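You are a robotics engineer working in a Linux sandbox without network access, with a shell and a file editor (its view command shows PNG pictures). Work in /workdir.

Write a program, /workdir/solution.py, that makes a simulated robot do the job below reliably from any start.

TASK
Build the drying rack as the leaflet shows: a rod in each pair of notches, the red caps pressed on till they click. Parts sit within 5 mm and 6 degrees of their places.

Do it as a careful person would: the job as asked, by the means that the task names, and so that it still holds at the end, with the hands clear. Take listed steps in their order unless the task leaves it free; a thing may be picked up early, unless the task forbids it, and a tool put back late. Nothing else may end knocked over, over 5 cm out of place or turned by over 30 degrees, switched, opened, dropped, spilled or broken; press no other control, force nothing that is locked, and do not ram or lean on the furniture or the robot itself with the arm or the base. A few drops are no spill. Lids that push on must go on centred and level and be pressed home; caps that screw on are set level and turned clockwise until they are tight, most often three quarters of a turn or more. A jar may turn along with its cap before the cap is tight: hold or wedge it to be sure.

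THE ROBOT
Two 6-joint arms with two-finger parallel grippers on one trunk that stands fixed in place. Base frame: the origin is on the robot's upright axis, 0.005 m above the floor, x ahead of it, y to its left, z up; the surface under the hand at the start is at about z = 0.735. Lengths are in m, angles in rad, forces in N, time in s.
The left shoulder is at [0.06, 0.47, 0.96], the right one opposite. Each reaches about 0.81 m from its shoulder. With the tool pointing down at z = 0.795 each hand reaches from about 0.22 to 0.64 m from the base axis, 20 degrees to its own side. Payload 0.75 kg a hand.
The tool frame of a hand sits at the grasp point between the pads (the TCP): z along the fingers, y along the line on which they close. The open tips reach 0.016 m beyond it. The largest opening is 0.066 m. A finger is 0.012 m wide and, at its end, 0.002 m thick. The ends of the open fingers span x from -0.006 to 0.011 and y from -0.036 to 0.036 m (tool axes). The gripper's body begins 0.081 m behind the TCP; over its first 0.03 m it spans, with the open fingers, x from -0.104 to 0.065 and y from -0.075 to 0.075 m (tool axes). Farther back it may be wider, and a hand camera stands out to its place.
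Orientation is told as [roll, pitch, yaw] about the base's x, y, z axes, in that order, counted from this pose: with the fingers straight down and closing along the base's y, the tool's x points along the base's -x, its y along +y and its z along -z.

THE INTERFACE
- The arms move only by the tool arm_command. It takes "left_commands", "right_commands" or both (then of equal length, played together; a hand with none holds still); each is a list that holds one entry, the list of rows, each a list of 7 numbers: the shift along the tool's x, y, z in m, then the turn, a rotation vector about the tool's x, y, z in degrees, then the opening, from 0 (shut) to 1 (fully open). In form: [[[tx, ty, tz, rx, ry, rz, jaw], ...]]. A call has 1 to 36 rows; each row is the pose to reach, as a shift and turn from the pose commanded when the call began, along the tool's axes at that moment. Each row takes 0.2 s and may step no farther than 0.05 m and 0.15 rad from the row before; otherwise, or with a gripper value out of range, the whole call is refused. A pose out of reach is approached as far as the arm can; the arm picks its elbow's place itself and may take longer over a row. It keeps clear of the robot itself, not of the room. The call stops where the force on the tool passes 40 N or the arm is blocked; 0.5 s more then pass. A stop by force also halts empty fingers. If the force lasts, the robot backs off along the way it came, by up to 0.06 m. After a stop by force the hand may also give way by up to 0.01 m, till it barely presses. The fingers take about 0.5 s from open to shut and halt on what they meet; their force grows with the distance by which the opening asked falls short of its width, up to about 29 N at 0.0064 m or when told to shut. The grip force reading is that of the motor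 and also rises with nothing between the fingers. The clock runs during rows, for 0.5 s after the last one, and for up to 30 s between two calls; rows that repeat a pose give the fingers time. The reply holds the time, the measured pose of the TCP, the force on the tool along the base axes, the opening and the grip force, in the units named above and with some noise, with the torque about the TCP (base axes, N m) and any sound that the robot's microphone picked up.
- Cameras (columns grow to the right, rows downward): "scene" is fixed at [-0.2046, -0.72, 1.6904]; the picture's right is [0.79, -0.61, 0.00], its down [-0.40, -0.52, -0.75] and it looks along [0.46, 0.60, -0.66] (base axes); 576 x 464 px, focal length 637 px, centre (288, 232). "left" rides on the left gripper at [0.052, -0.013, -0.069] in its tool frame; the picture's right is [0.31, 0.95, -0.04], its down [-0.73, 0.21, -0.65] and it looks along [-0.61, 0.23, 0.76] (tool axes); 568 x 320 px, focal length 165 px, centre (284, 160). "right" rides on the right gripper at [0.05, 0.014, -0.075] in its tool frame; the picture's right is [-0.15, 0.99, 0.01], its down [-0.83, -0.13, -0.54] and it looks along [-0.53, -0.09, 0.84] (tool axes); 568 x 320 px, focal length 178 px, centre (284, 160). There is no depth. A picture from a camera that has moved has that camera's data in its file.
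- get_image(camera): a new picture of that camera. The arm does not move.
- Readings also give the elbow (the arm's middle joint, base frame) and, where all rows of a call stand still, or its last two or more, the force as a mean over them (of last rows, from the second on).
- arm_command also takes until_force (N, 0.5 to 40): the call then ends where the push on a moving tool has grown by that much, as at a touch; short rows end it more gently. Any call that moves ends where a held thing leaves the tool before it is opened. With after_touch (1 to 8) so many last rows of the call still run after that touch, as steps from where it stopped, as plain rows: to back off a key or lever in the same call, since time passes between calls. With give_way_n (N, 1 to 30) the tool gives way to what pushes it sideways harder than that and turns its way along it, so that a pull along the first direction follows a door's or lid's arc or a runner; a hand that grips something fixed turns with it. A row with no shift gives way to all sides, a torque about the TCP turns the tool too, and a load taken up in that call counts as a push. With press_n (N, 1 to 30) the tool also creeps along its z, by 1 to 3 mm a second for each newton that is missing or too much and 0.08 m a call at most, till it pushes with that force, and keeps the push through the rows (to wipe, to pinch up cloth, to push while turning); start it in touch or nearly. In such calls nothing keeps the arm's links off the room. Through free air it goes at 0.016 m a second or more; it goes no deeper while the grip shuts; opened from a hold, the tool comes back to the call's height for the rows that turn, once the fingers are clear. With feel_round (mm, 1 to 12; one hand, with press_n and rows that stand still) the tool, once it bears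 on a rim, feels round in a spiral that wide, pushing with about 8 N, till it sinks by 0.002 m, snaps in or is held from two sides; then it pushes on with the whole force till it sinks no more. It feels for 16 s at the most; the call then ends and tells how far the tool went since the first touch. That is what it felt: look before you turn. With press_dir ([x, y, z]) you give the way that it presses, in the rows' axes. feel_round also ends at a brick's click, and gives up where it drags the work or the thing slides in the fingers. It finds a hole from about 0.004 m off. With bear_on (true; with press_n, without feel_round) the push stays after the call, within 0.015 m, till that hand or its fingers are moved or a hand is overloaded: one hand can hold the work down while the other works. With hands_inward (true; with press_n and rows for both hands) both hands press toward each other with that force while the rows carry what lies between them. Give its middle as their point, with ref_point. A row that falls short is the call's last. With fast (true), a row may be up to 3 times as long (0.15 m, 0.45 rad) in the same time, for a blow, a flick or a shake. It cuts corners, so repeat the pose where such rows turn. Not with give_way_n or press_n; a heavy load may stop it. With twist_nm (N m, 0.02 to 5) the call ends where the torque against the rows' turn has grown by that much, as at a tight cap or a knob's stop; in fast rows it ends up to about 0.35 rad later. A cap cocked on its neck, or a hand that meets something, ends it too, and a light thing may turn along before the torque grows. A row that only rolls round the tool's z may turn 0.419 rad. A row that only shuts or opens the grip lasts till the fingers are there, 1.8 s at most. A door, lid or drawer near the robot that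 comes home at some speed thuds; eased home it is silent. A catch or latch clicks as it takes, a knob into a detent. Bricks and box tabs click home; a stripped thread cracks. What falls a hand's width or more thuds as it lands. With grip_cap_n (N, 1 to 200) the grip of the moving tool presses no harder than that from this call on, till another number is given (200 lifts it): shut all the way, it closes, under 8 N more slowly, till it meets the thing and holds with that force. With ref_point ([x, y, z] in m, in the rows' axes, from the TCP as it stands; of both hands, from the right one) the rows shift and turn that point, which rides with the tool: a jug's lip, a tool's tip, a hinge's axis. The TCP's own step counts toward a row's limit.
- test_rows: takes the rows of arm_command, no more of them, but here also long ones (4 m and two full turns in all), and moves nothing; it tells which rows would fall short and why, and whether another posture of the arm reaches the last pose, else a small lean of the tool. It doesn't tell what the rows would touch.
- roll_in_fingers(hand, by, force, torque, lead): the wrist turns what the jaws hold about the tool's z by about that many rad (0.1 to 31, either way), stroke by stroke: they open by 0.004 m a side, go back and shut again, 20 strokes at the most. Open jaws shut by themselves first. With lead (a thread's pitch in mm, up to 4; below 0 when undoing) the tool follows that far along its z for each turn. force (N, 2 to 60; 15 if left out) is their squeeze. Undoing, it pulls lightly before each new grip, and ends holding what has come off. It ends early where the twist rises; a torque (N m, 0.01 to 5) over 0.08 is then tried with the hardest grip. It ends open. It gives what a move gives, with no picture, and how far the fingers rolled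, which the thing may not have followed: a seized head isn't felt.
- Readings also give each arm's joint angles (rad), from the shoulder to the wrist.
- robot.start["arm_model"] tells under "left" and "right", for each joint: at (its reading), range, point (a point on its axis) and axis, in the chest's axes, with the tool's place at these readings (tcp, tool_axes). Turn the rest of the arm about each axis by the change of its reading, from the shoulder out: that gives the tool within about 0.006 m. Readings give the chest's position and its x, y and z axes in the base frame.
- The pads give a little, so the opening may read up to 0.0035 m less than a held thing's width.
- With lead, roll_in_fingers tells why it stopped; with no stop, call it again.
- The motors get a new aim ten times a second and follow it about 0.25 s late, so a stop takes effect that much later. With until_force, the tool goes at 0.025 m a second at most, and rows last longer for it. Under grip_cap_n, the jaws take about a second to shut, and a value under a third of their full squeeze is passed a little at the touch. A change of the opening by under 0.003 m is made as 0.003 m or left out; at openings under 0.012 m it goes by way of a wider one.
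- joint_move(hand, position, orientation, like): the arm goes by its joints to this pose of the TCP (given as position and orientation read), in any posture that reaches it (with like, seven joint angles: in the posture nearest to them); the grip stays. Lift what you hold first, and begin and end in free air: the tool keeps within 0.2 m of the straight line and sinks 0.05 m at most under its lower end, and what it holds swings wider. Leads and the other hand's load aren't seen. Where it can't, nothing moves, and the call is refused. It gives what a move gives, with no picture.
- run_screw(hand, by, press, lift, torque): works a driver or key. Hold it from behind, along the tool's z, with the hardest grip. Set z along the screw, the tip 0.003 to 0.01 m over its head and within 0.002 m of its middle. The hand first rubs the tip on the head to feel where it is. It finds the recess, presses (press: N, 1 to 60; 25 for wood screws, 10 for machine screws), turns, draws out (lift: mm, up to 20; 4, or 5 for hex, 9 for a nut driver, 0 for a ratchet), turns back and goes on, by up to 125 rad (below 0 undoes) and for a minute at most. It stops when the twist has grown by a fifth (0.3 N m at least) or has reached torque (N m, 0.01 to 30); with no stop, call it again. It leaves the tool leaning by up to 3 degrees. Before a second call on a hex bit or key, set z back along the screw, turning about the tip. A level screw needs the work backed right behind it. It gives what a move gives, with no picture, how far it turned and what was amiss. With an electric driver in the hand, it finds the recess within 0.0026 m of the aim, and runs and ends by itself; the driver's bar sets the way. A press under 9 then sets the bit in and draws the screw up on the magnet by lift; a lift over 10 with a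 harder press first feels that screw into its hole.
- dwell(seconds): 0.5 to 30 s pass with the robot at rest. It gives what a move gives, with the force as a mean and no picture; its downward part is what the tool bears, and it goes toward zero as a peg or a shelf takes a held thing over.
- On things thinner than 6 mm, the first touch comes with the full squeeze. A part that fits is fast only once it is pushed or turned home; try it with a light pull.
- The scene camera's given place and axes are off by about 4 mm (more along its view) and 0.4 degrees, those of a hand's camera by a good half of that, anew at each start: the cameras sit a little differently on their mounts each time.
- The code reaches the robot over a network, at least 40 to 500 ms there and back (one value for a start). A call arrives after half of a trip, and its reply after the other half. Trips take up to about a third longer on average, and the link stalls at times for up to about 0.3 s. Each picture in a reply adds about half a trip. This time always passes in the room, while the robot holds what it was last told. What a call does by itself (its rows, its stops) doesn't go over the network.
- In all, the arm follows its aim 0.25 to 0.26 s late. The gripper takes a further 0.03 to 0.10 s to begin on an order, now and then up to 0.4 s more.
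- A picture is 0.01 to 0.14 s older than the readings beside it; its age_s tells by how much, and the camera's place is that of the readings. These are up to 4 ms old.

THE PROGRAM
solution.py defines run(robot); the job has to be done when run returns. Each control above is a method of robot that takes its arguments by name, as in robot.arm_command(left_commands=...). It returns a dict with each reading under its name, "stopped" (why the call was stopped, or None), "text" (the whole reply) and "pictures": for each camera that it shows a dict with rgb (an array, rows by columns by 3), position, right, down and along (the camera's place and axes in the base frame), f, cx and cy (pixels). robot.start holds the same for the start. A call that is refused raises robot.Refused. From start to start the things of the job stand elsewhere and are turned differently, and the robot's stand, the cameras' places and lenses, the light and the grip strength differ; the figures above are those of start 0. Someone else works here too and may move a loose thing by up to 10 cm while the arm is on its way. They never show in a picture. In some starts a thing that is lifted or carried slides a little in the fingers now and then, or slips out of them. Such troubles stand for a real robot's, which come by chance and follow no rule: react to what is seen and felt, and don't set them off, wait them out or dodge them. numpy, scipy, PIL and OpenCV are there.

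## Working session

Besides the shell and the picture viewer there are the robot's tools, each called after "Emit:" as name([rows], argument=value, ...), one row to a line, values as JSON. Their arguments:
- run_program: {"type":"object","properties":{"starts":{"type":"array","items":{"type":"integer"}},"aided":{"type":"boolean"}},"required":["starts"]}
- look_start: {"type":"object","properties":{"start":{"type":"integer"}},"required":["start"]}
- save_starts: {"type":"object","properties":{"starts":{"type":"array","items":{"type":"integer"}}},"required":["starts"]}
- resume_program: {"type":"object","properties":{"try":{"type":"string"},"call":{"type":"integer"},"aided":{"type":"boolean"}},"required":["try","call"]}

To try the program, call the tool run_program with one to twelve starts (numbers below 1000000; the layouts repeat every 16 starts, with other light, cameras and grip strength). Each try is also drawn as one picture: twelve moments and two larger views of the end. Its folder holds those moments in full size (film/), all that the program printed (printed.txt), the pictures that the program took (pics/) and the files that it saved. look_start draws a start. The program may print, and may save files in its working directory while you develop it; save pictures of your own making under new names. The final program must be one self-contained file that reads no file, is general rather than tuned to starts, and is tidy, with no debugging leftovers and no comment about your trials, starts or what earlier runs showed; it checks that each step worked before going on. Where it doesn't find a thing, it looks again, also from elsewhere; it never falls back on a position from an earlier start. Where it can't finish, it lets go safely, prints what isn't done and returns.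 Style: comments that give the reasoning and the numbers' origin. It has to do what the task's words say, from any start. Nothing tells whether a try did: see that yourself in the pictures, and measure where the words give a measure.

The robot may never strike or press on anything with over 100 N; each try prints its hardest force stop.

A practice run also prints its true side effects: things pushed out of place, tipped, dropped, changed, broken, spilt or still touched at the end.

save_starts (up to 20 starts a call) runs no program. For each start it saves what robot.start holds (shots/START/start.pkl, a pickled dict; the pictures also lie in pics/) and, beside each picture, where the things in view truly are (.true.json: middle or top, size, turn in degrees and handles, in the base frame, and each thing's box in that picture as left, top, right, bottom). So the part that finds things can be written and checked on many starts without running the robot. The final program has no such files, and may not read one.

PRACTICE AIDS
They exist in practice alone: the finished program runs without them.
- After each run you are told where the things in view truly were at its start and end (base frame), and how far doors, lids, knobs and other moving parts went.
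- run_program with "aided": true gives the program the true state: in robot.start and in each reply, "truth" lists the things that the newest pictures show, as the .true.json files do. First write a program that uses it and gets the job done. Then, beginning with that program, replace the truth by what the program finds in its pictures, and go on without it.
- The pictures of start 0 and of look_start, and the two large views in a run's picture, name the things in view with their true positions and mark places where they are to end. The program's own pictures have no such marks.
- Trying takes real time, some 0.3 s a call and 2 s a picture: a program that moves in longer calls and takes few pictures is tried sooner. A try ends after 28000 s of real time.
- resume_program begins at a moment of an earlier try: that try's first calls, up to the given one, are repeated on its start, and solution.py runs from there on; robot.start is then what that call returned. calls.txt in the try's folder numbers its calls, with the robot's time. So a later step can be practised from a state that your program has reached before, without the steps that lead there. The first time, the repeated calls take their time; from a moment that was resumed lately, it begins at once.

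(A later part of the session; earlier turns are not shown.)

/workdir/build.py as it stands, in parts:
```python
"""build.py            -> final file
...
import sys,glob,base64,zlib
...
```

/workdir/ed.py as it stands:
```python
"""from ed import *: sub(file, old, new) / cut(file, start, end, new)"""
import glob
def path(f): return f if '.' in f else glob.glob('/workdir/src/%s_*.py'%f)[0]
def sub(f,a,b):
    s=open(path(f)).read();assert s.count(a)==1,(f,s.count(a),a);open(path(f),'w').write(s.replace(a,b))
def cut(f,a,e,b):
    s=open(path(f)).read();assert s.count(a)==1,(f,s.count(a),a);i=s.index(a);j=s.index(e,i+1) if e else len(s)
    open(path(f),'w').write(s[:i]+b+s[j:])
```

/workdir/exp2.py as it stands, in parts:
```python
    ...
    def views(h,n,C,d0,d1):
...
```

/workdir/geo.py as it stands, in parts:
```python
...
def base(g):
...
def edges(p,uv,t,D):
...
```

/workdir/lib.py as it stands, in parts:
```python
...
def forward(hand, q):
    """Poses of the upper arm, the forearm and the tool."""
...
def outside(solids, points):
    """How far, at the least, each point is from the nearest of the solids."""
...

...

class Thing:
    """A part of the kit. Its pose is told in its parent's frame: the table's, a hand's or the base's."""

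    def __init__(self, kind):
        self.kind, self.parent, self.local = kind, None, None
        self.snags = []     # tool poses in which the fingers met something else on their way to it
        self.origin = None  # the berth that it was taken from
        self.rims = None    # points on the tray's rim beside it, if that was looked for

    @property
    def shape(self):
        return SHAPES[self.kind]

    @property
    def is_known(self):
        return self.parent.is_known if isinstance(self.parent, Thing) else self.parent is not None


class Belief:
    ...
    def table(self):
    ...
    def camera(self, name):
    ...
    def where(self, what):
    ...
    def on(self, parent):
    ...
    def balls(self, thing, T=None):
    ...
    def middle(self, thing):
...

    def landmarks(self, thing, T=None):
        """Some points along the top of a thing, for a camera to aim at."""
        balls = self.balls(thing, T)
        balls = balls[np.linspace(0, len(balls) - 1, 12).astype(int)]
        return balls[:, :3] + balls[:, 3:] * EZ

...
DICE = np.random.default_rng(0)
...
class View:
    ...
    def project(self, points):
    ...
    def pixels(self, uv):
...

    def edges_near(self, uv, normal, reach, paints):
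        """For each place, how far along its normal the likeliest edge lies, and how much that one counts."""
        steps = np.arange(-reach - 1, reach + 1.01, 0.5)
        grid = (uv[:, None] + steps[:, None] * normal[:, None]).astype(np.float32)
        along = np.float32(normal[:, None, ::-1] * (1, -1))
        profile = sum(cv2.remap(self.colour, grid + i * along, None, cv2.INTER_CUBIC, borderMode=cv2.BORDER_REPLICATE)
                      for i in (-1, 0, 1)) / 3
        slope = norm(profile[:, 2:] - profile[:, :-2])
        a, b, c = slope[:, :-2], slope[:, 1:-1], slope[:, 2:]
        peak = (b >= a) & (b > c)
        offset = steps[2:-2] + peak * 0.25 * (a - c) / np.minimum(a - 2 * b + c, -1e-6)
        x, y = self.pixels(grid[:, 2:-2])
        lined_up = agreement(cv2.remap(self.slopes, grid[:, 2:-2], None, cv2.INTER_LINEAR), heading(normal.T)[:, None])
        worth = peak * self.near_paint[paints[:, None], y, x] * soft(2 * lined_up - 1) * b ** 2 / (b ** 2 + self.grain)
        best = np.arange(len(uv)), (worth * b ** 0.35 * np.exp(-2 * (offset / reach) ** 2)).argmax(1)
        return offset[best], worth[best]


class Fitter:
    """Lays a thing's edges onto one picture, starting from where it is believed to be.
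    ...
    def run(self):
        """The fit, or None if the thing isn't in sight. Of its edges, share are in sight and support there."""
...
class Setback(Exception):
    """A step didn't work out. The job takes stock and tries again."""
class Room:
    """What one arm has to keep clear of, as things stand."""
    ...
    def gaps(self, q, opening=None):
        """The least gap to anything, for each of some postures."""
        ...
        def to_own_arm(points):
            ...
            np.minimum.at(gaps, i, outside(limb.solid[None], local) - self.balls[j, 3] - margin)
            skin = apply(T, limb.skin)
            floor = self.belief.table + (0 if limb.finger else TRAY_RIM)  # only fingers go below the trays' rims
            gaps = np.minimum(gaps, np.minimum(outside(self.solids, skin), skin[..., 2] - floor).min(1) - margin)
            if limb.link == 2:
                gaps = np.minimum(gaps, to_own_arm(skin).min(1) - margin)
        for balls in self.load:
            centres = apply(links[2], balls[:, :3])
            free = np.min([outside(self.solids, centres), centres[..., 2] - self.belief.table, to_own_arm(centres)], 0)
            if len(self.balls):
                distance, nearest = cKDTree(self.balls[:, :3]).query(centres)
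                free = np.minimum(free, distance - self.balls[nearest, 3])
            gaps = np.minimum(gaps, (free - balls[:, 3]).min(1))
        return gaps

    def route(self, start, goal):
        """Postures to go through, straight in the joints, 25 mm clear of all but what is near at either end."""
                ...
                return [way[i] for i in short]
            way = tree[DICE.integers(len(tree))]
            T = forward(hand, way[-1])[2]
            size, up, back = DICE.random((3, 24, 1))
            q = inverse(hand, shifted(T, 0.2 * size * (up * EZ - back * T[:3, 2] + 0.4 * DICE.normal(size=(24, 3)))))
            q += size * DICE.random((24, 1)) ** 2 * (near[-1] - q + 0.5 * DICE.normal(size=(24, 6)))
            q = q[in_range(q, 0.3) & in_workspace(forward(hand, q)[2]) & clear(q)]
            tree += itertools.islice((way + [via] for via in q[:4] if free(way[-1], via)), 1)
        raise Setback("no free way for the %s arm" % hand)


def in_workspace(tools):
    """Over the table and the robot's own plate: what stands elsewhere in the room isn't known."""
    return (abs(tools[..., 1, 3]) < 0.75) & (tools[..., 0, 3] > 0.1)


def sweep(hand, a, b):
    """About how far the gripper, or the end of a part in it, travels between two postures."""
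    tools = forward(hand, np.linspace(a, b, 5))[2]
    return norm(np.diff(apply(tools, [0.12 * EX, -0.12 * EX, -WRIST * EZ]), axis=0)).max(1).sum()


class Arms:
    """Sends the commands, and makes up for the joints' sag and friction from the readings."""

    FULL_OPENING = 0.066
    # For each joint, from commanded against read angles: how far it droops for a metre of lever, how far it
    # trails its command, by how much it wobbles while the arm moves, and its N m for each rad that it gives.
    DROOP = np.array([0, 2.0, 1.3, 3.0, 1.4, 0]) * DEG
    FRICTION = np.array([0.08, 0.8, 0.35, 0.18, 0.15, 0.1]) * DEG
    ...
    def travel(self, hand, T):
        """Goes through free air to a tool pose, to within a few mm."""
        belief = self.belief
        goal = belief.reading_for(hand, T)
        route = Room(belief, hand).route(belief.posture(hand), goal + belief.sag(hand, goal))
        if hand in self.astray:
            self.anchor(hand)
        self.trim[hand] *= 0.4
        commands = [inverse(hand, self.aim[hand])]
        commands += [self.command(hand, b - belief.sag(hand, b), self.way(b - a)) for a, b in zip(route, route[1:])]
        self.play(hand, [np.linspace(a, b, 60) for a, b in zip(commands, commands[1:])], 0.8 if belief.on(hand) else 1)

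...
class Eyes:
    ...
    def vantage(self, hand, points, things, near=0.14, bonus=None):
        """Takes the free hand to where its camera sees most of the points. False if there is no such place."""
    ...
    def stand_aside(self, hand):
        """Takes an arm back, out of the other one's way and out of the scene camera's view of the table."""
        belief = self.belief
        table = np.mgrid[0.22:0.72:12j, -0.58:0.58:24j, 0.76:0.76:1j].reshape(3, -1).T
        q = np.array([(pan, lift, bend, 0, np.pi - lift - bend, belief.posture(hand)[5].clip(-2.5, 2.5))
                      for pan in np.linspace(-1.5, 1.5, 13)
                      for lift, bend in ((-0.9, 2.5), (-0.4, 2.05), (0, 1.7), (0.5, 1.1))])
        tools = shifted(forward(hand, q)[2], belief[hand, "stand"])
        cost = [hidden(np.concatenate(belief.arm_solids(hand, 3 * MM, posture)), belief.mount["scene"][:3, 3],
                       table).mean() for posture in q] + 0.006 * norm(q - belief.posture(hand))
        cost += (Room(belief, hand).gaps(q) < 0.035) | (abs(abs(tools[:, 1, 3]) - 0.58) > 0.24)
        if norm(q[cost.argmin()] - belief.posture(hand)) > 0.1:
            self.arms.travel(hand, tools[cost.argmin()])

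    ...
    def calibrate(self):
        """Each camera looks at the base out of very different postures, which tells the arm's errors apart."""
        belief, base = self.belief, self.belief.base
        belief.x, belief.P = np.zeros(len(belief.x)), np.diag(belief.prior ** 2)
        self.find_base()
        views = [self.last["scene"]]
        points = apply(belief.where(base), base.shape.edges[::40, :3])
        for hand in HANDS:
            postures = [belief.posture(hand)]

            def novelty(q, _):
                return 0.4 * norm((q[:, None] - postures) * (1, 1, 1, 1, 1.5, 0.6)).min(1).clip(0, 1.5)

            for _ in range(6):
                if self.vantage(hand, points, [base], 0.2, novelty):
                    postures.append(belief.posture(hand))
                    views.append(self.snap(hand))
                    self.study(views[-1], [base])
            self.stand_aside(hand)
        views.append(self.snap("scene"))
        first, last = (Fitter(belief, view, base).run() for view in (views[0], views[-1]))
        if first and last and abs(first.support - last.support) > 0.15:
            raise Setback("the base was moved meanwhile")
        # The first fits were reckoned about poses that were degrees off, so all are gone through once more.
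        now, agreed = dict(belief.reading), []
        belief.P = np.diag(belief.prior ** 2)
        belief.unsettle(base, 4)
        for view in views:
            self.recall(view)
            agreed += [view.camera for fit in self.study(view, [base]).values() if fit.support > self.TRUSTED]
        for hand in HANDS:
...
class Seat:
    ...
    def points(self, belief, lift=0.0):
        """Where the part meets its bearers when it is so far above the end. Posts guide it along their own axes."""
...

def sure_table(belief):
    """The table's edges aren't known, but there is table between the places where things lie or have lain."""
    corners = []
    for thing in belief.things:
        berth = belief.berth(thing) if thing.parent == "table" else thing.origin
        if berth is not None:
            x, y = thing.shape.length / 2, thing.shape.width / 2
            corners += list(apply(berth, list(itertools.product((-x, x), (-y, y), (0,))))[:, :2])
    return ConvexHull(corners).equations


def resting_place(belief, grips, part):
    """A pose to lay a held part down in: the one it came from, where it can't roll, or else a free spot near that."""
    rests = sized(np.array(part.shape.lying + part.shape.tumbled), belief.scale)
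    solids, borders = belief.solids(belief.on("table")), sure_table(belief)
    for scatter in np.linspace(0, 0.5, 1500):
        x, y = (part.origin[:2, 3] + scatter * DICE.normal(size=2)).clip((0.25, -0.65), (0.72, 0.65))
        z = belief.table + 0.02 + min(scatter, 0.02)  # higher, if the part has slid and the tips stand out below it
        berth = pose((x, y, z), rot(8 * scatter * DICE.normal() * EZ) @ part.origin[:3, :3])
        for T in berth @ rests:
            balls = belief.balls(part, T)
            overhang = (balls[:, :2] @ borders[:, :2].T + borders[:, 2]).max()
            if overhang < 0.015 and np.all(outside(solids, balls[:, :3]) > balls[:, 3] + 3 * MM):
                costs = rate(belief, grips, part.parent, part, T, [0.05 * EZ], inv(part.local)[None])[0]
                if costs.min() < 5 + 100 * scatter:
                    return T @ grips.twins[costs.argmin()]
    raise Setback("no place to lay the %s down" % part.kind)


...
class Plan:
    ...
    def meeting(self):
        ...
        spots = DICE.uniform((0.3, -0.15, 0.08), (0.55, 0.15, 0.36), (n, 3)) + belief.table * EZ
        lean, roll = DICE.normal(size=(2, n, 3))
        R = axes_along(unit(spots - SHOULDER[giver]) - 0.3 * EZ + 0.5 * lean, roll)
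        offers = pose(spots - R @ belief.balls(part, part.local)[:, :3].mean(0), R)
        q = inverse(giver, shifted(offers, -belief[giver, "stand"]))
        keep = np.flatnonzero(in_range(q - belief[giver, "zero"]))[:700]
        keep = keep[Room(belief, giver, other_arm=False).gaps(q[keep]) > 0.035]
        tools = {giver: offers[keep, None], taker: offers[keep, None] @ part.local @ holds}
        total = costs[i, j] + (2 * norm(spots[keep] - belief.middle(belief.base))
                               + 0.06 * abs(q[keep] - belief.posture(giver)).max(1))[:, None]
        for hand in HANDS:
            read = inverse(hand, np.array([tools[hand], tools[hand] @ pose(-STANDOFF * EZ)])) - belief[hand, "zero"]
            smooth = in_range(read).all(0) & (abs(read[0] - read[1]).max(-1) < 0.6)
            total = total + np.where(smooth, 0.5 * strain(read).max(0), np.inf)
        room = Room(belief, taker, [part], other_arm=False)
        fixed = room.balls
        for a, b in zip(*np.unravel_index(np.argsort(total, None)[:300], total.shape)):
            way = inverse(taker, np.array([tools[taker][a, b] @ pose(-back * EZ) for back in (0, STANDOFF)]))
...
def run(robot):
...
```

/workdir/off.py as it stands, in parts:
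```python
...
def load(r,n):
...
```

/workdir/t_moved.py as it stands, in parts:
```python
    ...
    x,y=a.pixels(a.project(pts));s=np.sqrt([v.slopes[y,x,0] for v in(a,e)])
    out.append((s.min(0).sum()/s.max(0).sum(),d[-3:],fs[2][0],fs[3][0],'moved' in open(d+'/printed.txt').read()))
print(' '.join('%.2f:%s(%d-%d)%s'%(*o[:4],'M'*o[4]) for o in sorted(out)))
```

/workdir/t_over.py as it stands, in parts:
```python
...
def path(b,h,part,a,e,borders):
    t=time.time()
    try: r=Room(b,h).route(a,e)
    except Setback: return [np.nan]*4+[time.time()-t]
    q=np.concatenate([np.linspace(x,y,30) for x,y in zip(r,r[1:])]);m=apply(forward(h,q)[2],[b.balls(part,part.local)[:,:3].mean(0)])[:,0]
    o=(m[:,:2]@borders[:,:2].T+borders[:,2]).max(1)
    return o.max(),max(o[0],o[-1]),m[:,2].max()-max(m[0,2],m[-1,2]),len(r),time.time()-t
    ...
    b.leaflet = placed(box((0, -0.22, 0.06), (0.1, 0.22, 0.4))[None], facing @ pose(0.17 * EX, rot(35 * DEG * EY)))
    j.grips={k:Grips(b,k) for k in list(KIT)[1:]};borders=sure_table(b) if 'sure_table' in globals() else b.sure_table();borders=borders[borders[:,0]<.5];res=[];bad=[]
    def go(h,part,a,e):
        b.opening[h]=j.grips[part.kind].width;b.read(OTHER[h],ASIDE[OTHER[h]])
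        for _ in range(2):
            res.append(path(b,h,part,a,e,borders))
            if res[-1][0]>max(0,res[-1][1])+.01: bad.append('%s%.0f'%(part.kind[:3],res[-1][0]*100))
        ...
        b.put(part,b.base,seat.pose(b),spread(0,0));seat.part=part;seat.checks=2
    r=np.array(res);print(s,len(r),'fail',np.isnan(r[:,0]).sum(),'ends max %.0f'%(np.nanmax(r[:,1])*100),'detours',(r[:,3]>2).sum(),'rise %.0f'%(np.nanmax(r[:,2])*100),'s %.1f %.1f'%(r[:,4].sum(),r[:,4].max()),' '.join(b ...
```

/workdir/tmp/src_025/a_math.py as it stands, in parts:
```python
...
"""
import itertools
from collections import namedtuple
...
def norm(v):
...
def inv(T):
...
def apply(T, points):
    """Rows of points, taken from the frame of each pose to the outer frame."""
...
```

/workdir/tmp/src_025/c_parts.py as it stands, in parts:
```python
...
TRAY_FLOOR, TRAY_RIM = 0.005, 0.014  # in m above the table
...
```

```bash
cd /workdir && cat > e1.py <<'E'
from ed import *
sub('e','''    def edges_near(self, uv''','''    def likeness(self, other, uv):
        """How much of the edges about some pixels another picture shares: over 0.9 if nothing there has moved."""
        x, y = self.pixels(uv + 5 * DICE.normal(size=(9, *uv.shape)))
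        power = np.array([self.slopes[y, x, 0], other.slopes[y, x, 0]])
        return power.min(0).sum() / power.max(0).sum()

    def edges_near(self, uv''')
sub('g','''        points = apply(belief.where(base), base.shape.edges[::40, :3])
''','''        points = apply(belief.where(base), base.shape.edges[:, :3] * belief.scale)
        outline = views[0].project(apply(inv(belief.camera("scene")[0]), points))
''')
sub('g','self.vantage(hand, points, [base], 0.2, novelty)','self.vantage(hand, points[::40], [base], 0.2, novelty)')
sub('g','''        first, last = (Fitter(belief, view, base).run() for view in (views[0], views[-1]))
        if first and last and abs(first.support - last.support) > 0.15:
''','''        if views[0].likeness(views[-1], outline) < 0.7:  # or its move would be taken for errors of the arms
''')
sub('i','''def sure_table(belief):
    """The table's edges aren't known, but there is table between the places where things lie or have lain."""
    corners = []
    for thing in belief.things:
        berth = belief.berth(thing) if thing.parent == "table" else thing.origin
        if berth is not None:
            x, y = thing.shape.length / 2, thing.shape.width / 2
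            corners += list(apply(berth, list(itertools.product((-x, x), (-y, y), (0,))))[:, :2])
    return ConvexHull(corners).equations


''','')
sub('d','''    def landmarks(self''','''    def borders(self):
        """The table's edges aren't known, but there is table between the places where things lie or have lain."""
        corners = []
        for thing in self.things:
            berth = self.berth(thing) if thing.parent == "table" else thing.origin
            if berth is not None:
                x, y = thing.shape.length / 2, thing.shape.width / 2
                corners += list(apply(berth, list(itertools.product((-x, x), (-y, y), (0,))))[:, :2])
        return ConvexHull(corners).equations

    def landmarks(self''')
sub('d','''class Thing:''','''def overhang(borders, points):
    """How far some points are beyond the borders of what is surely table; below zero within them."""
    return (points[..., :2] @ borders[:, :2].T + borders[:, 2]).max(-1)


class Thing:''')
sub('i','sure_table(belief)','belief.borders()')
sub('i','''            overhang = (balls[:, :2] @ borders[:, :2].T + borders[:, 2]).max()
            if overhang < 0.015 and''','''            if overhang(borders, balls).max() < 0.015 and''')
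sub('i','''        total = costs[i, j] + (2 * norm(spots[keep] - belief.middle(belief.base))
''','''        total = costs[i, j] + (2 * norm(spots[keep] - belief.middle(belief.base)) + 2 * brink(belief, spots[keep])
''')
sub('f','''        raise Setback("no free way for the %s arm" % hand)

''','''        raise Setback("no free way for the %s arm" % hand)

    def careful_route(self, start, goal):
        """A part may slip out of the fingers. So of many routes it takes a short, low one that stays over the table."""
        def risk(route):
            q = [np.linspace(a, b, int(sweep(self.hand, a, b) / 0.02) + 1) for a, b in zip(route, route[1:])]
            middles = apply(forward(self.hand, np.concatenate(q))[2], self.load[0][:, :3]).mean(1)
            return np.sum(middles[:, 2] - self.belief.table + brink(self.belief, middles))

        routes = [self.route(start, goal)]
        with contextlib.suppress(Setback):
            while self.load and len(routes) < 12 and len(routes[0]) > 2:
                routes.append(self.route(start, goal))
        return min(routes, key=risk) if self.load else routes[0]


def brink(belief, points):
    """How likely a part that falls from these points is to go off the table. It bounces for some 6 cm."""
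    return (overhang(belief.borders(), points) + 0.06).clip(0) / 0.12

''')
sub('f','Room(belief, hand).route(belief','Room(belief, hand).careful_route(belief')
sub('g','''        if norm(q[cost.argmin()] - belief''','''        cost += 0.5 * brink(belief, tools[:, :3, 3]) if belief.on(hand) else 0
        if norm(q[cost.argmin()] - belief''')
sub('a','import itertools','import contextlib\nimport itertools')
E
python e1.py; head -30 src/a_math.py
sed -i 's/^    x,y=a.pixels.*//; s/out.append((s.min(0).sum()\/s.max(0).sum()/out.append((a.likeness(e,a.project(pts)+[6,-5])/' t_moved.py; OMP_NUM_THREADS=1 python t_moved.py
sed -i "s/Room(b,h).route/Room(b,h).careful_route/; s/borders=sure_table(b) if 'sure_table' in globals() else b.sure_table()/borders=b.borders()/; s/for _ in range(2):/for _ in range(1):/; s/'rise %.0f'%(np.nanmax(r\[:,2\])\*100)/'rise %.0f %.0f'%(np.nanmax(r[:,2])*100,np.nanmean(r[:,2])*100)/" t_over.py
```

```text
"""Builds the drying rack: posts, teal rails, lower rods, yellow rails, red caps, upper rods.

The arms' readings are off by far more than the fits allow, so all aiming is done by sight. Edge models of the
parts are laid onto the pictures of all three cameras, and one filter keeps the parts' poses together with the
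errors of arms and cameras. A part is lined up over its seat until the pictures agree, lowered by feel, and looked
at again after the hand has let go. Whatever goes wrong is a Setback: the robot takes stock and tries anew.
"""
import contextlib
import itertools
from collections import namedtuple

import cv2
import numpy as np
from scipy.spatial import ConvexHull, cKDTree
from scipy.spatial.transform import Rotation

MM, DEG = 1e-3, np.pi / 180
EX, EY, EZ = np.eye(3)
HANDS = ("left", "right")
OTHER = {"left": "right", "right": "left"}


# ---------------------------------------------------------------- geometry

def norm(v):
    return np.sqrt(np.sum(np.square(v), axis=-1))


def unit(v):
    return np.asarray(v) / np.maximum(norm(v), 1e-12)[..., None]
runs/032_start202 nobase
0.05:203(9-50) 0.06:201(9-50)M 0.07:197(9-56)M 0.08:194(9-52)M 0.89:175(9-48) 0.90:172(9-45) 0.91:178(9-51) 0.92:183(9-53) 0.92:173(9-51) 0.92:185(9-53) 0.93:174(9-48) 0.94:176(9-45) 0.94:168(8-47) 0.94:187(9-51) 0.94:192(9-55) 0.95:200(9-48) 0.95:196(9-47) 0.95:189(9-46) 0.95:170(6-43) 0.95:204(9-47) 0.95:182(9-45) 0.96:193(9-46) 0.96:206(9-51) 0.96:171(9-47) 0.96:205(6-48) 0.96:199(9-49) 0.96:188(9-53) 0.96:177(9-48) 0.96:176(9-49) 0.96:179(9-47) 0.96:190(9-54) 0.96:186(9-50) 0.96:169(9-49) 0.97:191(9-47) 0.97:195(9-47) 0.97:180(9-52) 0.98:181(9-53) 0.98:198(9-55) 0.98:184(9-54)
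```

```bash
cd /workdir && export OMP_NUM_THREADS=1; python -c "import off"; (timeout 560 python t_over.py 14 0 1 2 3 4 5 6 > tmp/o1.txt 2>&1 &  sleep 3; timeout 555 python t_over.py 7 8 9 10 11 12 13 15 > tmp/o2.txt 2>&1; wait); cat tmp/o1.txt tmp/o2.txt
```

```text
MB 82
14 23 fail 0 ends max -1 detours 23 rise 19 5 s 62.7 4.9 
0 24 fail 0 ends max -1 detours 21 rise 14 5 s 46.6 3.8 
1 23 fail 0 ends max -1 detours 20 rise 20 5 s 41.1 4.7 
2 24 fail 0 ends max -1 detours 22 rise 17 6 s 42.8 4.0 
3 22 fail 0 ends max -1 detours 20 rise 19 7 s 64.2 5.9 
MB 82
7 21 fail 0 ends max -1 detours 21 rise 22 7 s 59.8 5.0 
8 26 fail 0 ends max -1 detours 26 rise 18 5 s 52.8 4.0 
9 23 fail 0 ends max -1 detours 22 rise 17 5 s 49.4 4.3 
10 23 fail 0 ends max -1 detours 21 rise 19 5 s 50.0 4.1 
11 22 fail 0 ends max -1 detours 21 rise 18 5 s 50.5 3.7 
```

```bash
cd /workdir && cat > e1.py <<'E'
from ed import *
sub('e','another picture shares: over 0.9 if nothing there has moved.','another picture shares: 0.9 or so if nothing has moved.')
sub('g','outline) < 0.7:','outline) < 0.6:')
sub('f','''            q = [np.linspace(a, b, int(sweep(self.hand, a, b) / 0.02) + 1) for a, b in zip(route, route[1:])]
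            middles = apply(forward(self.hand, np.concatenate(q))[2], self.load[0][:, :3]).mean(1)
            return np.sum(middles[:, 2] - self.belief.table + brink(self.belief, middles))
''','''            legs = zip(route, route[1:])
            q = np.concatenate([np.linspace(a, b, int(sweep(self.hand, a, b) / 0.02) + 1) for a, b in legs])
            middles = apply(forward(self.hand, q)[2], self.load[0][:, :3]).mean(1)
            tight = 20 * (self.FAR - self.gaps(q))  # a part that has slid needs more room
            return np.sum(middles[:, 2] - self.belief.table + brink(self.belief, middles) + tight)
''')
sub('f',' and len(routes[0]) > 2:',':')
sub('f','''            free = np.min([outside(self.solids, centres), centres[..., 2] - self.belief.table, to_own_arm(centres)], 0)
''','''            over_trays = centres[..., 2] - self.belief.table - TRAY_RIM
            free = np.min([outside(self.solids, centres), over_trays, to_own_arm(centres)], 0)
''')
E
python e1.py; grep -n "TRAY_RIM =\|TRAY_FLOOR" src/c_parts.py; python build.py dev; cat lg; rm -rf runs/01[0-9]_start*/pics runs/02[0-4]_start*/pics; df -h . | tail -1
```

```text
10:TRAY_FLOOR, TRAY_RIM = 0.005, 0.014  # in m above the table
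#!/bin/bash
# lg RUN START from to [pattern to drop]
awk -v a=$3 -v b=$4 '{c=substr($0,2,4)+0} c>=a&&c<=b' $(printf 'runs/%03d_start%s/log.txt' $1 $2) | grep -vE "${5:-XXXX}" | sed 's/^\[ *\([0-9]*\) *[0-9]*\] */\1 /; s/ at\[.*x\[[^]]*\]$//; s/-0\.0\b/0/g; s/\b0\.0\b/0/g; s/\b0\././g; s/\(left\|right\) joints allow[^|]*|\?//' | cut -c1-170
/dev/vda        252G   18G   64G  22% /
```

Emit:
run_program(starts=[203,205,206,202])

```text
start 203: the program ran to its end; ended at 1870 s after 1239 calls; force stops 0; side effects: none; picture: runs/033_start203/film.png
truly, at the start (base frame, m): drying rack base middle [0.46, 0.0, 0.77], turned -75.0 degrees; wooden rack post middle [0.624, -0.241, 0.768], turned -157.0 degrees; wooden rack post middle [0.591, -0.256, 0.768], turned -157.0 degrees; wooden rack post middle [0.559, -0.27, 0.768], turned -157.0 degrees; wooden rack post middle [0.526, -0.284, 0.768], turned -157.0 degrees; teal notched rail middle [0.381, -0.343, 0.764], turned -157.0 degrees; teal notched rail middle [0.452, -0.312, 0.764], turned 23.0 degrees; wooden drying rod middle [0.363, 0.415, 0.767], turned -84.0 degrees; wooden drying rod middle [0.366, 0.385, 0.767], turned -84.0 degrees; wooden drying rod middle [0.369, 0.355, 0.767], turned -84.0 degrees; wooden drying rod middle [0.372, 0.325, 0.767], turned -84.0 degrees; yellow notched rail middle [0.488, -0.297, 0.764], turned -157.0 degrees; yellow notched rail middle [0.42, -0.334, 0.764], turned 26.0 degrees; wooden drying rod middle [0.376, 0.295, 0.767], turned -84.0 degrees; wooden drying rod middle [0.379, 0.265, 0.767], turned -84.0 degrees; wooden drying rod middle [0.382, 0.235, 0.767], turned -84.0 degrees
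truly, at the end (base frame, m): drying rack base middle [0.46, 0.0, 0.77], turned -75.0 degrees; wooden rack post middle [0.355, 0.094, 0.857], turned 28.0 degrees; wooden rack post middle [0.415, -0.134, 0.857], turned 90.0 degrees; wooden rack post middle [0.505, 0.134, 0.857], turned 64.0 degrees; wooden rack post middle [0.565, -0.094, 0.857], turned -28.0 degrees; teal notched rail middle [0.491, -0.114, 0.86], turned 105.0 degrees; teal notched rail middle [0.43, 0.113, 0.86], turned 105.0 degrees; wooden drying rod middle [0.51, 0.013, 0.869], turned 15.0 degrees; wooden drying rod middle [0.477, 0.004, 0.869], turned -165.0 degrees; wooden drying rod middle [0.445, -0.007, 0.869], turned -165.0 degrees; wooden drying rod middle [0.412, -0.015, 0.869], turned -165.0 degrees; yellow notched rail middle [0.43, 0.114, 0.936], turned 105.0 degrees; yellow notched rail middle [0.49, -0.114, 0.936], turned -75.0 degrees; wooden drying rod middle [0.509, 0.014, 0.944], turned -165.0 degrees; wooden drying rod middle [0.476, 0.004, 0.944], turned -165.0 degrees; wooden drying rod middle [0.444, -0.004, 0.944], turned -165.0 degrees
Setback: the right arm stopped: stopped in row 1 (right hand): the held thing left the tool; the commanded pose is now the measured one
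Setback: the right arm stopped: stopped in row 1 (right hand): the held thing left the tool; the commanded pose is now the measured one
The rack is built, and all caps have clicked.
done 20
calls 1239 t 1869.7 wall 2623 cpu 325 pics 363 MB 509

start 205: the program ran to its end; ended at 1784 s after 1341 calls; force stops 0; side effects: none; picture: runs/033_start205/film.png
truly, at the start (base frame, m): drying rack base middle [0.566, 0.029, 0.769], turned -71.0 degrees; wooden rack post middle [0.733, -0.234, 0.767], turned -171.0 degrees; wooden rack post middle [0.697, -0.24, 0.767], turned -171.0 degrees; wooden rack post middle [0.66, -0.246, 0.767], turned -171.0 degrees; wooden rack post middle [0.623, -0.253, 0.767], turned -171.0 degrees; teal notched rail middle [0.541, -0.274, 0.763], turned 6.0 degrees; teal notched rail middle [0.5, -0.261, 0.763], turned -173.0 degrees; wooden drying rod middle [0.442, 0.447, 0.766], turned -71.0 degrees; wooden drying rod middle [0.453, 0.418, 0.766], turned -71.0 degrees; wooden drying rod middle [0.463, 0.388, 0.766], turned -71.0 degrees; wooden drying rod middle [0.473, 0.359, 0.766], turned -71.0 degrees; yellow notched rail middle [0.463, -0.276, 0.763], turned -171.0 degrees; yellow notched rail middle [0.582, -0.256, 0.763], turned 9.0 degrees; wooden drying rod middle [0.484, 0.329, 0.766], turned -71.0 degrees; wooden drying rod middle [0.494, 0.299, 0.766], turned -71.0 degrees; wooden drying rod middle [0.504, 0.27, 0.766], turned -71.0 degrees
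truly, at the end (base frame, m): drying rack base middle [0.566, 0.029, 0.769], turned -71.0 degrees; wooden rack post middle [0.451, 0.119, 0.86], turned 30.0 degrees; wooden rack post middle [0.529, -0.112, 0.86], turned -54.0 degrees; wooden rack post middle [0.602, 0.171, 0.86], turned -169.0 degrees; teal notched rail middle [0.527, 0.145, 0.863], turned -71.0 degrees; teal notched rail middle [0.606, -0.086, 0.863], turned 109.0 degrees; wooden drying rod middle [0.616, 0.046, 0.872], turned 19.0 degrees; wooden drying rod middle [0.583, 0.035, 0.872], turned -161.0 degrees; wooden drying rod middle [0.55, 0.023, 0.872], turned -161.0 degrees; wooden drying rod middle [0.517, 0.01, 0.872], turned -161.0 degrees; yellow notched rail middle [0.605, -0.086, 0.941], turned 109.0 degrees; yellow notched rail middle [0.526, 0.145, 0.941], turned -71.0 degrees; wooden drying rod middle [0.615, 0.047, 0.95], turned -161.0 degrees; wooden drying rod middle [0.581, 0.036, 0.95], turned -161.0 degrees; wooden drying rod middle [0.549, 0.023, 0.95], turned -161.0 degrees; wooden drying rod middle [0.516, 0.012, 0.95], turned 19.0 degrees
Setback: the cap isn't where it was seen
Setback: a cap had to be searched for
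The rack is built, and all caps have clicked.
done 20
calls 1341 t 1783.2 wall 2563 cpu 314 pics 405 MB 511

start 206: the program ran to its end; ended at 2273 s after 1226 calls; force stops 0; side effects: none; picture: runs/033_start206/film.png
truly, at the start (base frame, m): drying rack base middle [0.549, -0.03, 0.765], turned -94.0 degrees; wooden rack post middle [0.621, -0.35, 0.762], turned 174.0 degrees; wooden rack post middle [0.582, -0.345, 0.762], turned 174.0 degrees; wooden rack post middle [0.542, -0.341, 0.762], turned 174.0 degrees; wooden rack post middle [0.503, -0.336, 0.762], turned 174.0 degrees; teal notched rail middle [0.459, -0.328, 0.758], turned 174.0 degrees; teal notched rail middle [0.368, -0.328, 0.758], turned 172.0 degrees; wooden drying rod middle [0.613, 0.403, 0.761], turned 80.0 degrees; wooden drying rod middle [0.607, 0.37, 0.761], turned -100.0 degrees; wooden drying rod middle [0.601, 0.337, 0.761], turned -100.0 degrees; wooden drying rod middle [0.596, 0.304, 0.761], turned -100.0 degrees; yellow notched rail middle [0.331, -0.314, 0.758], turned 174.0 degrees; yellow notched rail middle [0.416, -0.323, 0.758], turned 174.0 degrees; wooden drying rod middle [0.59, 0.271, 0.761], turned -100.0 degrees; wooden drying rod middle [0.584, 0.238, 0.761], turned -100.0 degrees; wooden drying rod middle [0.579, 0.205, 0.761], turned -100.0 degrees
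truly, at the end (base frame, m): drying rack base middle [0.549, -0.03, 0.765], turned -94.0 degrees; wooden rack post middle [0.455, -0.155, 0.862], turned -35.0 degrees; wooden rack post middle [0.472, 0.106, 0.862], turned 23.0 degrees; wooden rack post middle [0.626, -0.166, 0.862], turned -22.0 degrees; teal notched rail middle [0.541, -0.161, 0.865], turned -94.0 degrees; teal notched rail middle [0.558, 0.1, 0.865], turned 86.0 degrees; wooden drying rod middle [0.568, -0.032, 0.874], turned -4.0 degrees; wooden drying rod middle [0.606, -0.035, 0.874], turned 176.0 degrees; wooden drying rod middle [0.531, -0.029, 0.874], turned 176.0 degrees; wooden drying rod middle [0.493, -0.027, 0.874], turned 176.0 degrees; yellow notched rail middle [0.558, 0.1, 0.948], turned 86.0 degrees; yellow notched rail middle [0.541, -0.16, 0.948], turned 86.0 degrees; wooden drying rod middle [0.606, -0.033, 0.958], turned 176.0 degrees; wooden drying rod middle [0.569, -0.032, 0.958], turned 176.0 degrees; wooden drying rod middle [0.531, -0.029, 0.958], turned -4.0 degrees; wooden drying rod middle [0.494, -0.024, 0.958], turned -4.0 degrees
The rack is built, and all caps have clicked.
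done 20
calls 1226 t 2270.5 wall 3086 cpu 311 pics 361 MB 528

start 202: the program ran to its end; ended at 1515 s after 845 calls; force stops 0; side effects: none; picture: runs/033_start202/film.png
truly, at the start (base frame, m): drying rack base middle [0.526, 0.051, 0.753], turned -66.0 degrees; wooden rack post middle [0.699, -0.232, 0.751], turned -161.0 degrees; wooden rack post middle [0.664, -0.244, 0.751], turned -161.0 degrees; wooden rack post middle [0.628, -0.256, 0.751], turned -161.0 degrees; wooden rack post middle [0.593, -0.269, 0.751], turned -161.0 degrees; teal notched rail middle [0.514, -0.293, 0.747], turned -161.0 degrees; teal notched rail middle [0.433, -0.333, 0.747], turned 21.0 degrees; wooden drying rod middle [0.396, 0.453, 0.75], turned 103.0 degrees; wooden drying rod middle [0.404, 0.422, 0.75], turned -77.0 degrees; wooden drying rod middle [0.411, 0.391, 0.75], turned -77.0 degrees; wooden drying rod middle [0.418, 0.36, 0.75], turned -77.0 degrees; yellow notched rail middle [0.476, -0.307, 0.747], turned 19.0 degrees; yellow notched rail middle [0.558, -0.288, 0.747], turned -162.0 degrees; wooden drying rod middle [0.426, 0.329, 0.75], turned -77.0 degrees; wooden drying rod middle [0.433, 0.299, 0.75], turned -77.0 degrees; wooden drying rod middle [0.44, 0.268, 0.75], turned -77.0 degrees
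truly, at the end (base frame, m): drying rack base middle [0.526, 0.051, 0.753], turned -66.0 degrees; wooden rack post middle [0.401, 0.13, 0.845], turned 46.0 degrees; wooden rack post middle [0.503, -0.095, 0.845], turned 61.0 degrees; wooden rack post middle [0.55, 0.196, 0.845], turned 154.0 degrees; wooden rack post middle [0.651, -0.029, 0.845], turned 13.0 degrees; teal notched rail middle [0.577, -0.062, 0.848], turned -66.0 degrees; teal notched rail middle [0.449, -0.327, 0.747], turned 19.0 degrees; wooden drying rod middle [0.396, 0.453, 0.75], turned 103.0 degrees; wooden drying rod middle [0.404, 0.422, 0.75], turned -77.0 degrees; wooden drying rod middle [0.411, 0.391, 0.75], turned -77.0 degrees; wooden drying rod middle [0.418, 0.36, 0.75], turned -77.0 degrees; yellow notched rail middle [0.484, -0.303, 0.747], turned 19.0 degrees; yellow notched rail middle [0.571, -0.284, 0.747], turned -162.0 degrees; wooden drying rod middle [0.426, 0.329, 0.75], turned -77.0 degrees; wooden drying rod middle [0.433, 0.299, 0.75], turned -77.0 degrees; wooden drying rod middle [0.44, 0.268, 0.75], turned -77.0 degrees
Setback: the fingers haven't closed squarely on the post
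Setback: no way to bring the post to its place
Setback: no way to bring the post to its place
Setback: no way to bring the post to its place
Setback: no way to bring the post to its place
Setback: no way to bring the post to its place
Setback: no way to bring the post to its place
Setback: no way to bring the post to its place
Setback: no way to bring the post to its place
Setback: no way to bring the post to its place
Setback: no way to bring the post to its place
Setback: the fingers haven't closed squarely on the teal rail
Setback: the fingers haven't closed squarely on the teal rail
Setback: something is in the way of the right hand
Setback: the fingers haven't closed squarely on the teal rail
Setback: the fingers haven't closed squarely on the teal rail
Setback: the fingers haven't closed squarely on the teal rail
Setback: the fingers haven't closed squarely on the teal rail
Setback: the fingers haven't closed squarely on the teal rail
Setback: the fingers haven't closed squarely on the teal rail
Setback: the fingers haven't closed squarely on the teal rail
Setback: the fingers haven't closed squarely on the teal rail
Setback: the fingers haven't closed squarely on the teal rail
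Setback: the fingers haven't closed squarely on the teal rail
Setback: the fingers haven't closed squarely on the teal rail
Setback: the fingers haven't closed squarely on the teal rail
Setback: the fingers haven't closed squarely on the teal rail
Not done: 1 of the 2 teal rails.
Not done: 8 of the 8 rods.
Not done: 2 of the 2 yellow rails.
Not done: 4 of the 4 caps.
done 5
calls 845 t 1514.1 wall 1833 cpu 216 pics 249 MB 556
```

```bash
cd /workdir && grep -n "Setback\|SETBACK" runs/033_start202/log.txt | cut -c1-110 | head -30; wc -l runs/033_start202/log.txt; ./lg 33 202 50 125 'step|look' | cut -c1-150 | tail -50
```

```text
172:[ 135   254] SETBACK in take the fingers haven't closed squarely on the post
311:[ 260   451] SETBACK in fill no way to bring the post to its place
325:[ 271   479] SETBACK in fill no way to bring the post to its place
338:[ 279   499] SETBACK in fill no way to bring the post to its place
351:[ 287   518] SETBACK in fill no way to bring the post to its place
364:[ 295   536] SETBACK in fill no way to bring the post to its place
377:[ 303   556] SETBACK in fill no way to bring the post to its place
390:[ 311   576] SETBACK in fill no way to bring the post to its place
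403:[ 319   593] SETBACK in fill no way to bring the post to its place
416:[ 327   610] SETBACK in fill no way to bring the post to its place
429:[ 335   626] SETBACK in fill no way to bring the post to its place
531:[ 424   764] SETBACK in take the fingers haven't closed squarely on the teal rail
555:[ 446   796] SETBACK in take the fingers haven't closed squarely on the teal rail
576:[ 464   823] SETBACK in step something is in the way of the right hand
700:[ 591  1044] SETBACK in take the fingers haven't closed squarely on the teal rail
723:[ 612  1082] SETBACK in take the fingers haven't closed squarely on the teal rail
744:[ 631  1119] SETBACK in take the fingers haven't closed squarely on the teal rail
769:[ 655  1162] SETBACK in take the fingers haven't closed squarely on the teal rail
791:[ 675  1202] SETBACK in take the fingers haven't closed squarely on the teal rail
813:[ 696  1244] SETBACK in take the fingers haven't closed squarely on the teal rail
835:[ 718  1290] SETBACK in take the fingers haven't closed squarely on the teal rail
858:[ 739  1329] SETBACK in take the fingers haven't closed squarely on the teal rail
881:[ 760  1363] SETBACK in take the fingers haven't closed squarely on the teal rail
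903:[ 780  1401] SETBACK in take the fingers haven't closed squarely on the teal rail
926:[ 801  1436] SETBACK in take the fingers haven't closed squarely on the teal rail
948:[ 821  1471] SETBACK in take the fingers haven't closed squarely on the teal rail
971:[ 843  1511] SETBACK in take the fingers haven't closed squarely on the teal rail
973 runs/033_start202/log.txt
55 see v21 left  rod9 .85/214(7.6,1.1) rod10 .79/282(8.1,1.1) rod11 .90/291(5.7,1.1) rod12 .82/234(2.1,1.2) rod13 .96/254(2.0,1.3) rod14 .99/210(2.9,1
55 find v21 teal rail  left [] .1s
55 find v21 rod rod16[39.4 45.6 75.6] z[1.0 .2 0] left [] 1.0s
56 travel r stand_aside [37.2 -63.7 101.6] q [-.5 0 1.7 0 1.4 -1.1] off .9
57 travel l vantage [29.3 14.4 84.0] q [-1.2 .4 1.8 .6 1.1 1.5] off 1.8
58 see v22 left  base0 .63/902(3.0,.5) rod9 .81/264(2.9,.8) rod10 .83/270(3.1,.7) rod11 .77/285(9.6,1.0) rod12 .76/285(2.9,.6) rod13 .73/273(6.0,.8)
58 find v22 teal rail  left [] .1s
59 travel l vantage [48.2 8.0 82.9] q [-1.0 1.0 .9 .9 1.4 2.1] off 2.8
60 see v23 left  base0 .93/938(.7,.2) rod9 .64/339(1.5,.2) rod10 .47/235(1.7,.1) rod11 .49/116(2.3,.8) rod12 .50/85(1.7,.2) rod13 .46/110(1.4,.4)
60 find v23 teal rail  left [] .1s
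61 travel l stand_aside [53.7 59.4 99.7] q [.3 .5 1.1 0 1.6 2.1] off 2.6
62 travel r vantage [36.1 -6.9 89.7] q [.7 .6 1.3 .6 1.3 .8] off 2.2
63 see v24 right  base0 .61/743(4.1,.7)
63 find v24 teal rail  left [] .5s
64 travel r vantage [50.2 -6.6 81.3] q [.7 .7 1.3 .1 .6 2.2] off .6
65 see v25 right  base0 .67/1131(7.5,1.2) teal1 .76/338(2.9,1.1) yell3 .78/489(2.4,1.1) post19 .69/168(3.7,1.4)
65 find v25 teal rail  left [] .3s
65 SEEK 4 missing ['teal rail']
65 SEAT 0 post [65.0 -2.6 73.4] base [525.9 54.3 721.4] 113.9 scale .9889
65 TAKE right post19 at[ 0  0 60] z[-.9  .  -.4] x[ .4  .  -.9] toolz [-.1 .3 -.9]
66 travel r take [58.8 -25.8 79.3] q [.3 1.0 .9 .3 1.3 1.4] off 2.5
67 see v26 right  post19 .85/612(3.1,.4)
70 see v27 right  post19 .81/368(.4,.1)
75 took o11.5 grip 33.1
77 FIT right post19
78 travel r fit [64.1 -2.9 85.8] q [.8 1.0 1.0 -1.7 .5 1.9] off 2.1
79 see v28 scene  base0 .83/660(.2,.1) post19 .49/106(2.1,2.2)
80 see v29 right  post19 .68/264(1.6,.5)
81 travel l vantage [60.3 12.9 86.4] q [-.4 .8 1.3 -1.2 .7 2.2] off 1.5
82 see v30 left  base0 .81/648(1.0,.2) post19 .53/261(4.4,1.9)
83 travel l vantage [53.1 10.7 84.5] q [-.5 .8 1.8 -2.6 1.0 1.2] off 2.2
84 see v31 left  base0 .91/254(1.5,.3) post19 .77/284(2.5,.5)
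84 measured post19 h [58.5] aside 3.5 turn 1.1 sd [.6 .6 .5]
87 see v32 left  base0 .86/250(.2,0) post19 .65/256(.6,0)
88 see v33 right  base0 .61/219(2.5,.3) post19 .64/266(.9,.3)
89 travel l vantage [66.0 12.0 86.4] q [-.3 1.0 1.0 -1.5 .8 2.6] off 2.4
90 see v34 left  base0 .81/690(1.4,.3) post19 .73/276(1.8,.4)
90 measured post19 h [33.8] aside 2.6 turn .6 sd [.4 .3 .3]
108 see v35 left  base0 .84/577(.2,0) post19 .73/237(2.4,1.3)
109 see v36 right  base0 .71/293(3.4,.4) post19 .78/98(1.8,.2)
109 measured post19 h [.2] aside .4 turn 1.1 sd [.5 .3 .5]
114 see v37 left  base0 .83/632(.3,.1) post19 .74/268(.5,.7)
115 see v38 right  base0 .78/296(2.1,.5) post19 .72/198(1.7,.4)
116 see v39 scene  base0 .83/735(.9,0) post19 .46/137(.8,.1)
116 measured post19 h [0] aside .7 turn .7 sd [.4 .3 .3] 
116 SEAT 2 post [55.2 19.9 74.1] base [527.2 53.5 721.7] 113.9 scale .9896
117 travel l stand_aside [53.8 59.6 99.7] q [.3 .5 1.1 0 1.6 2.5] off 3.0
117 TAKE right post20 at[ 3  1 60] z[-1.  -.3  . ] x[. . 1.] toolz [.2 .1 -1.0]
119 travel r take [59.7 -22.7 80.2] q [.5 .8 1.2 -.1 .9 -1.4] off 1.5
120 see v40 right  post20 .80/472(2.4,.3)
```

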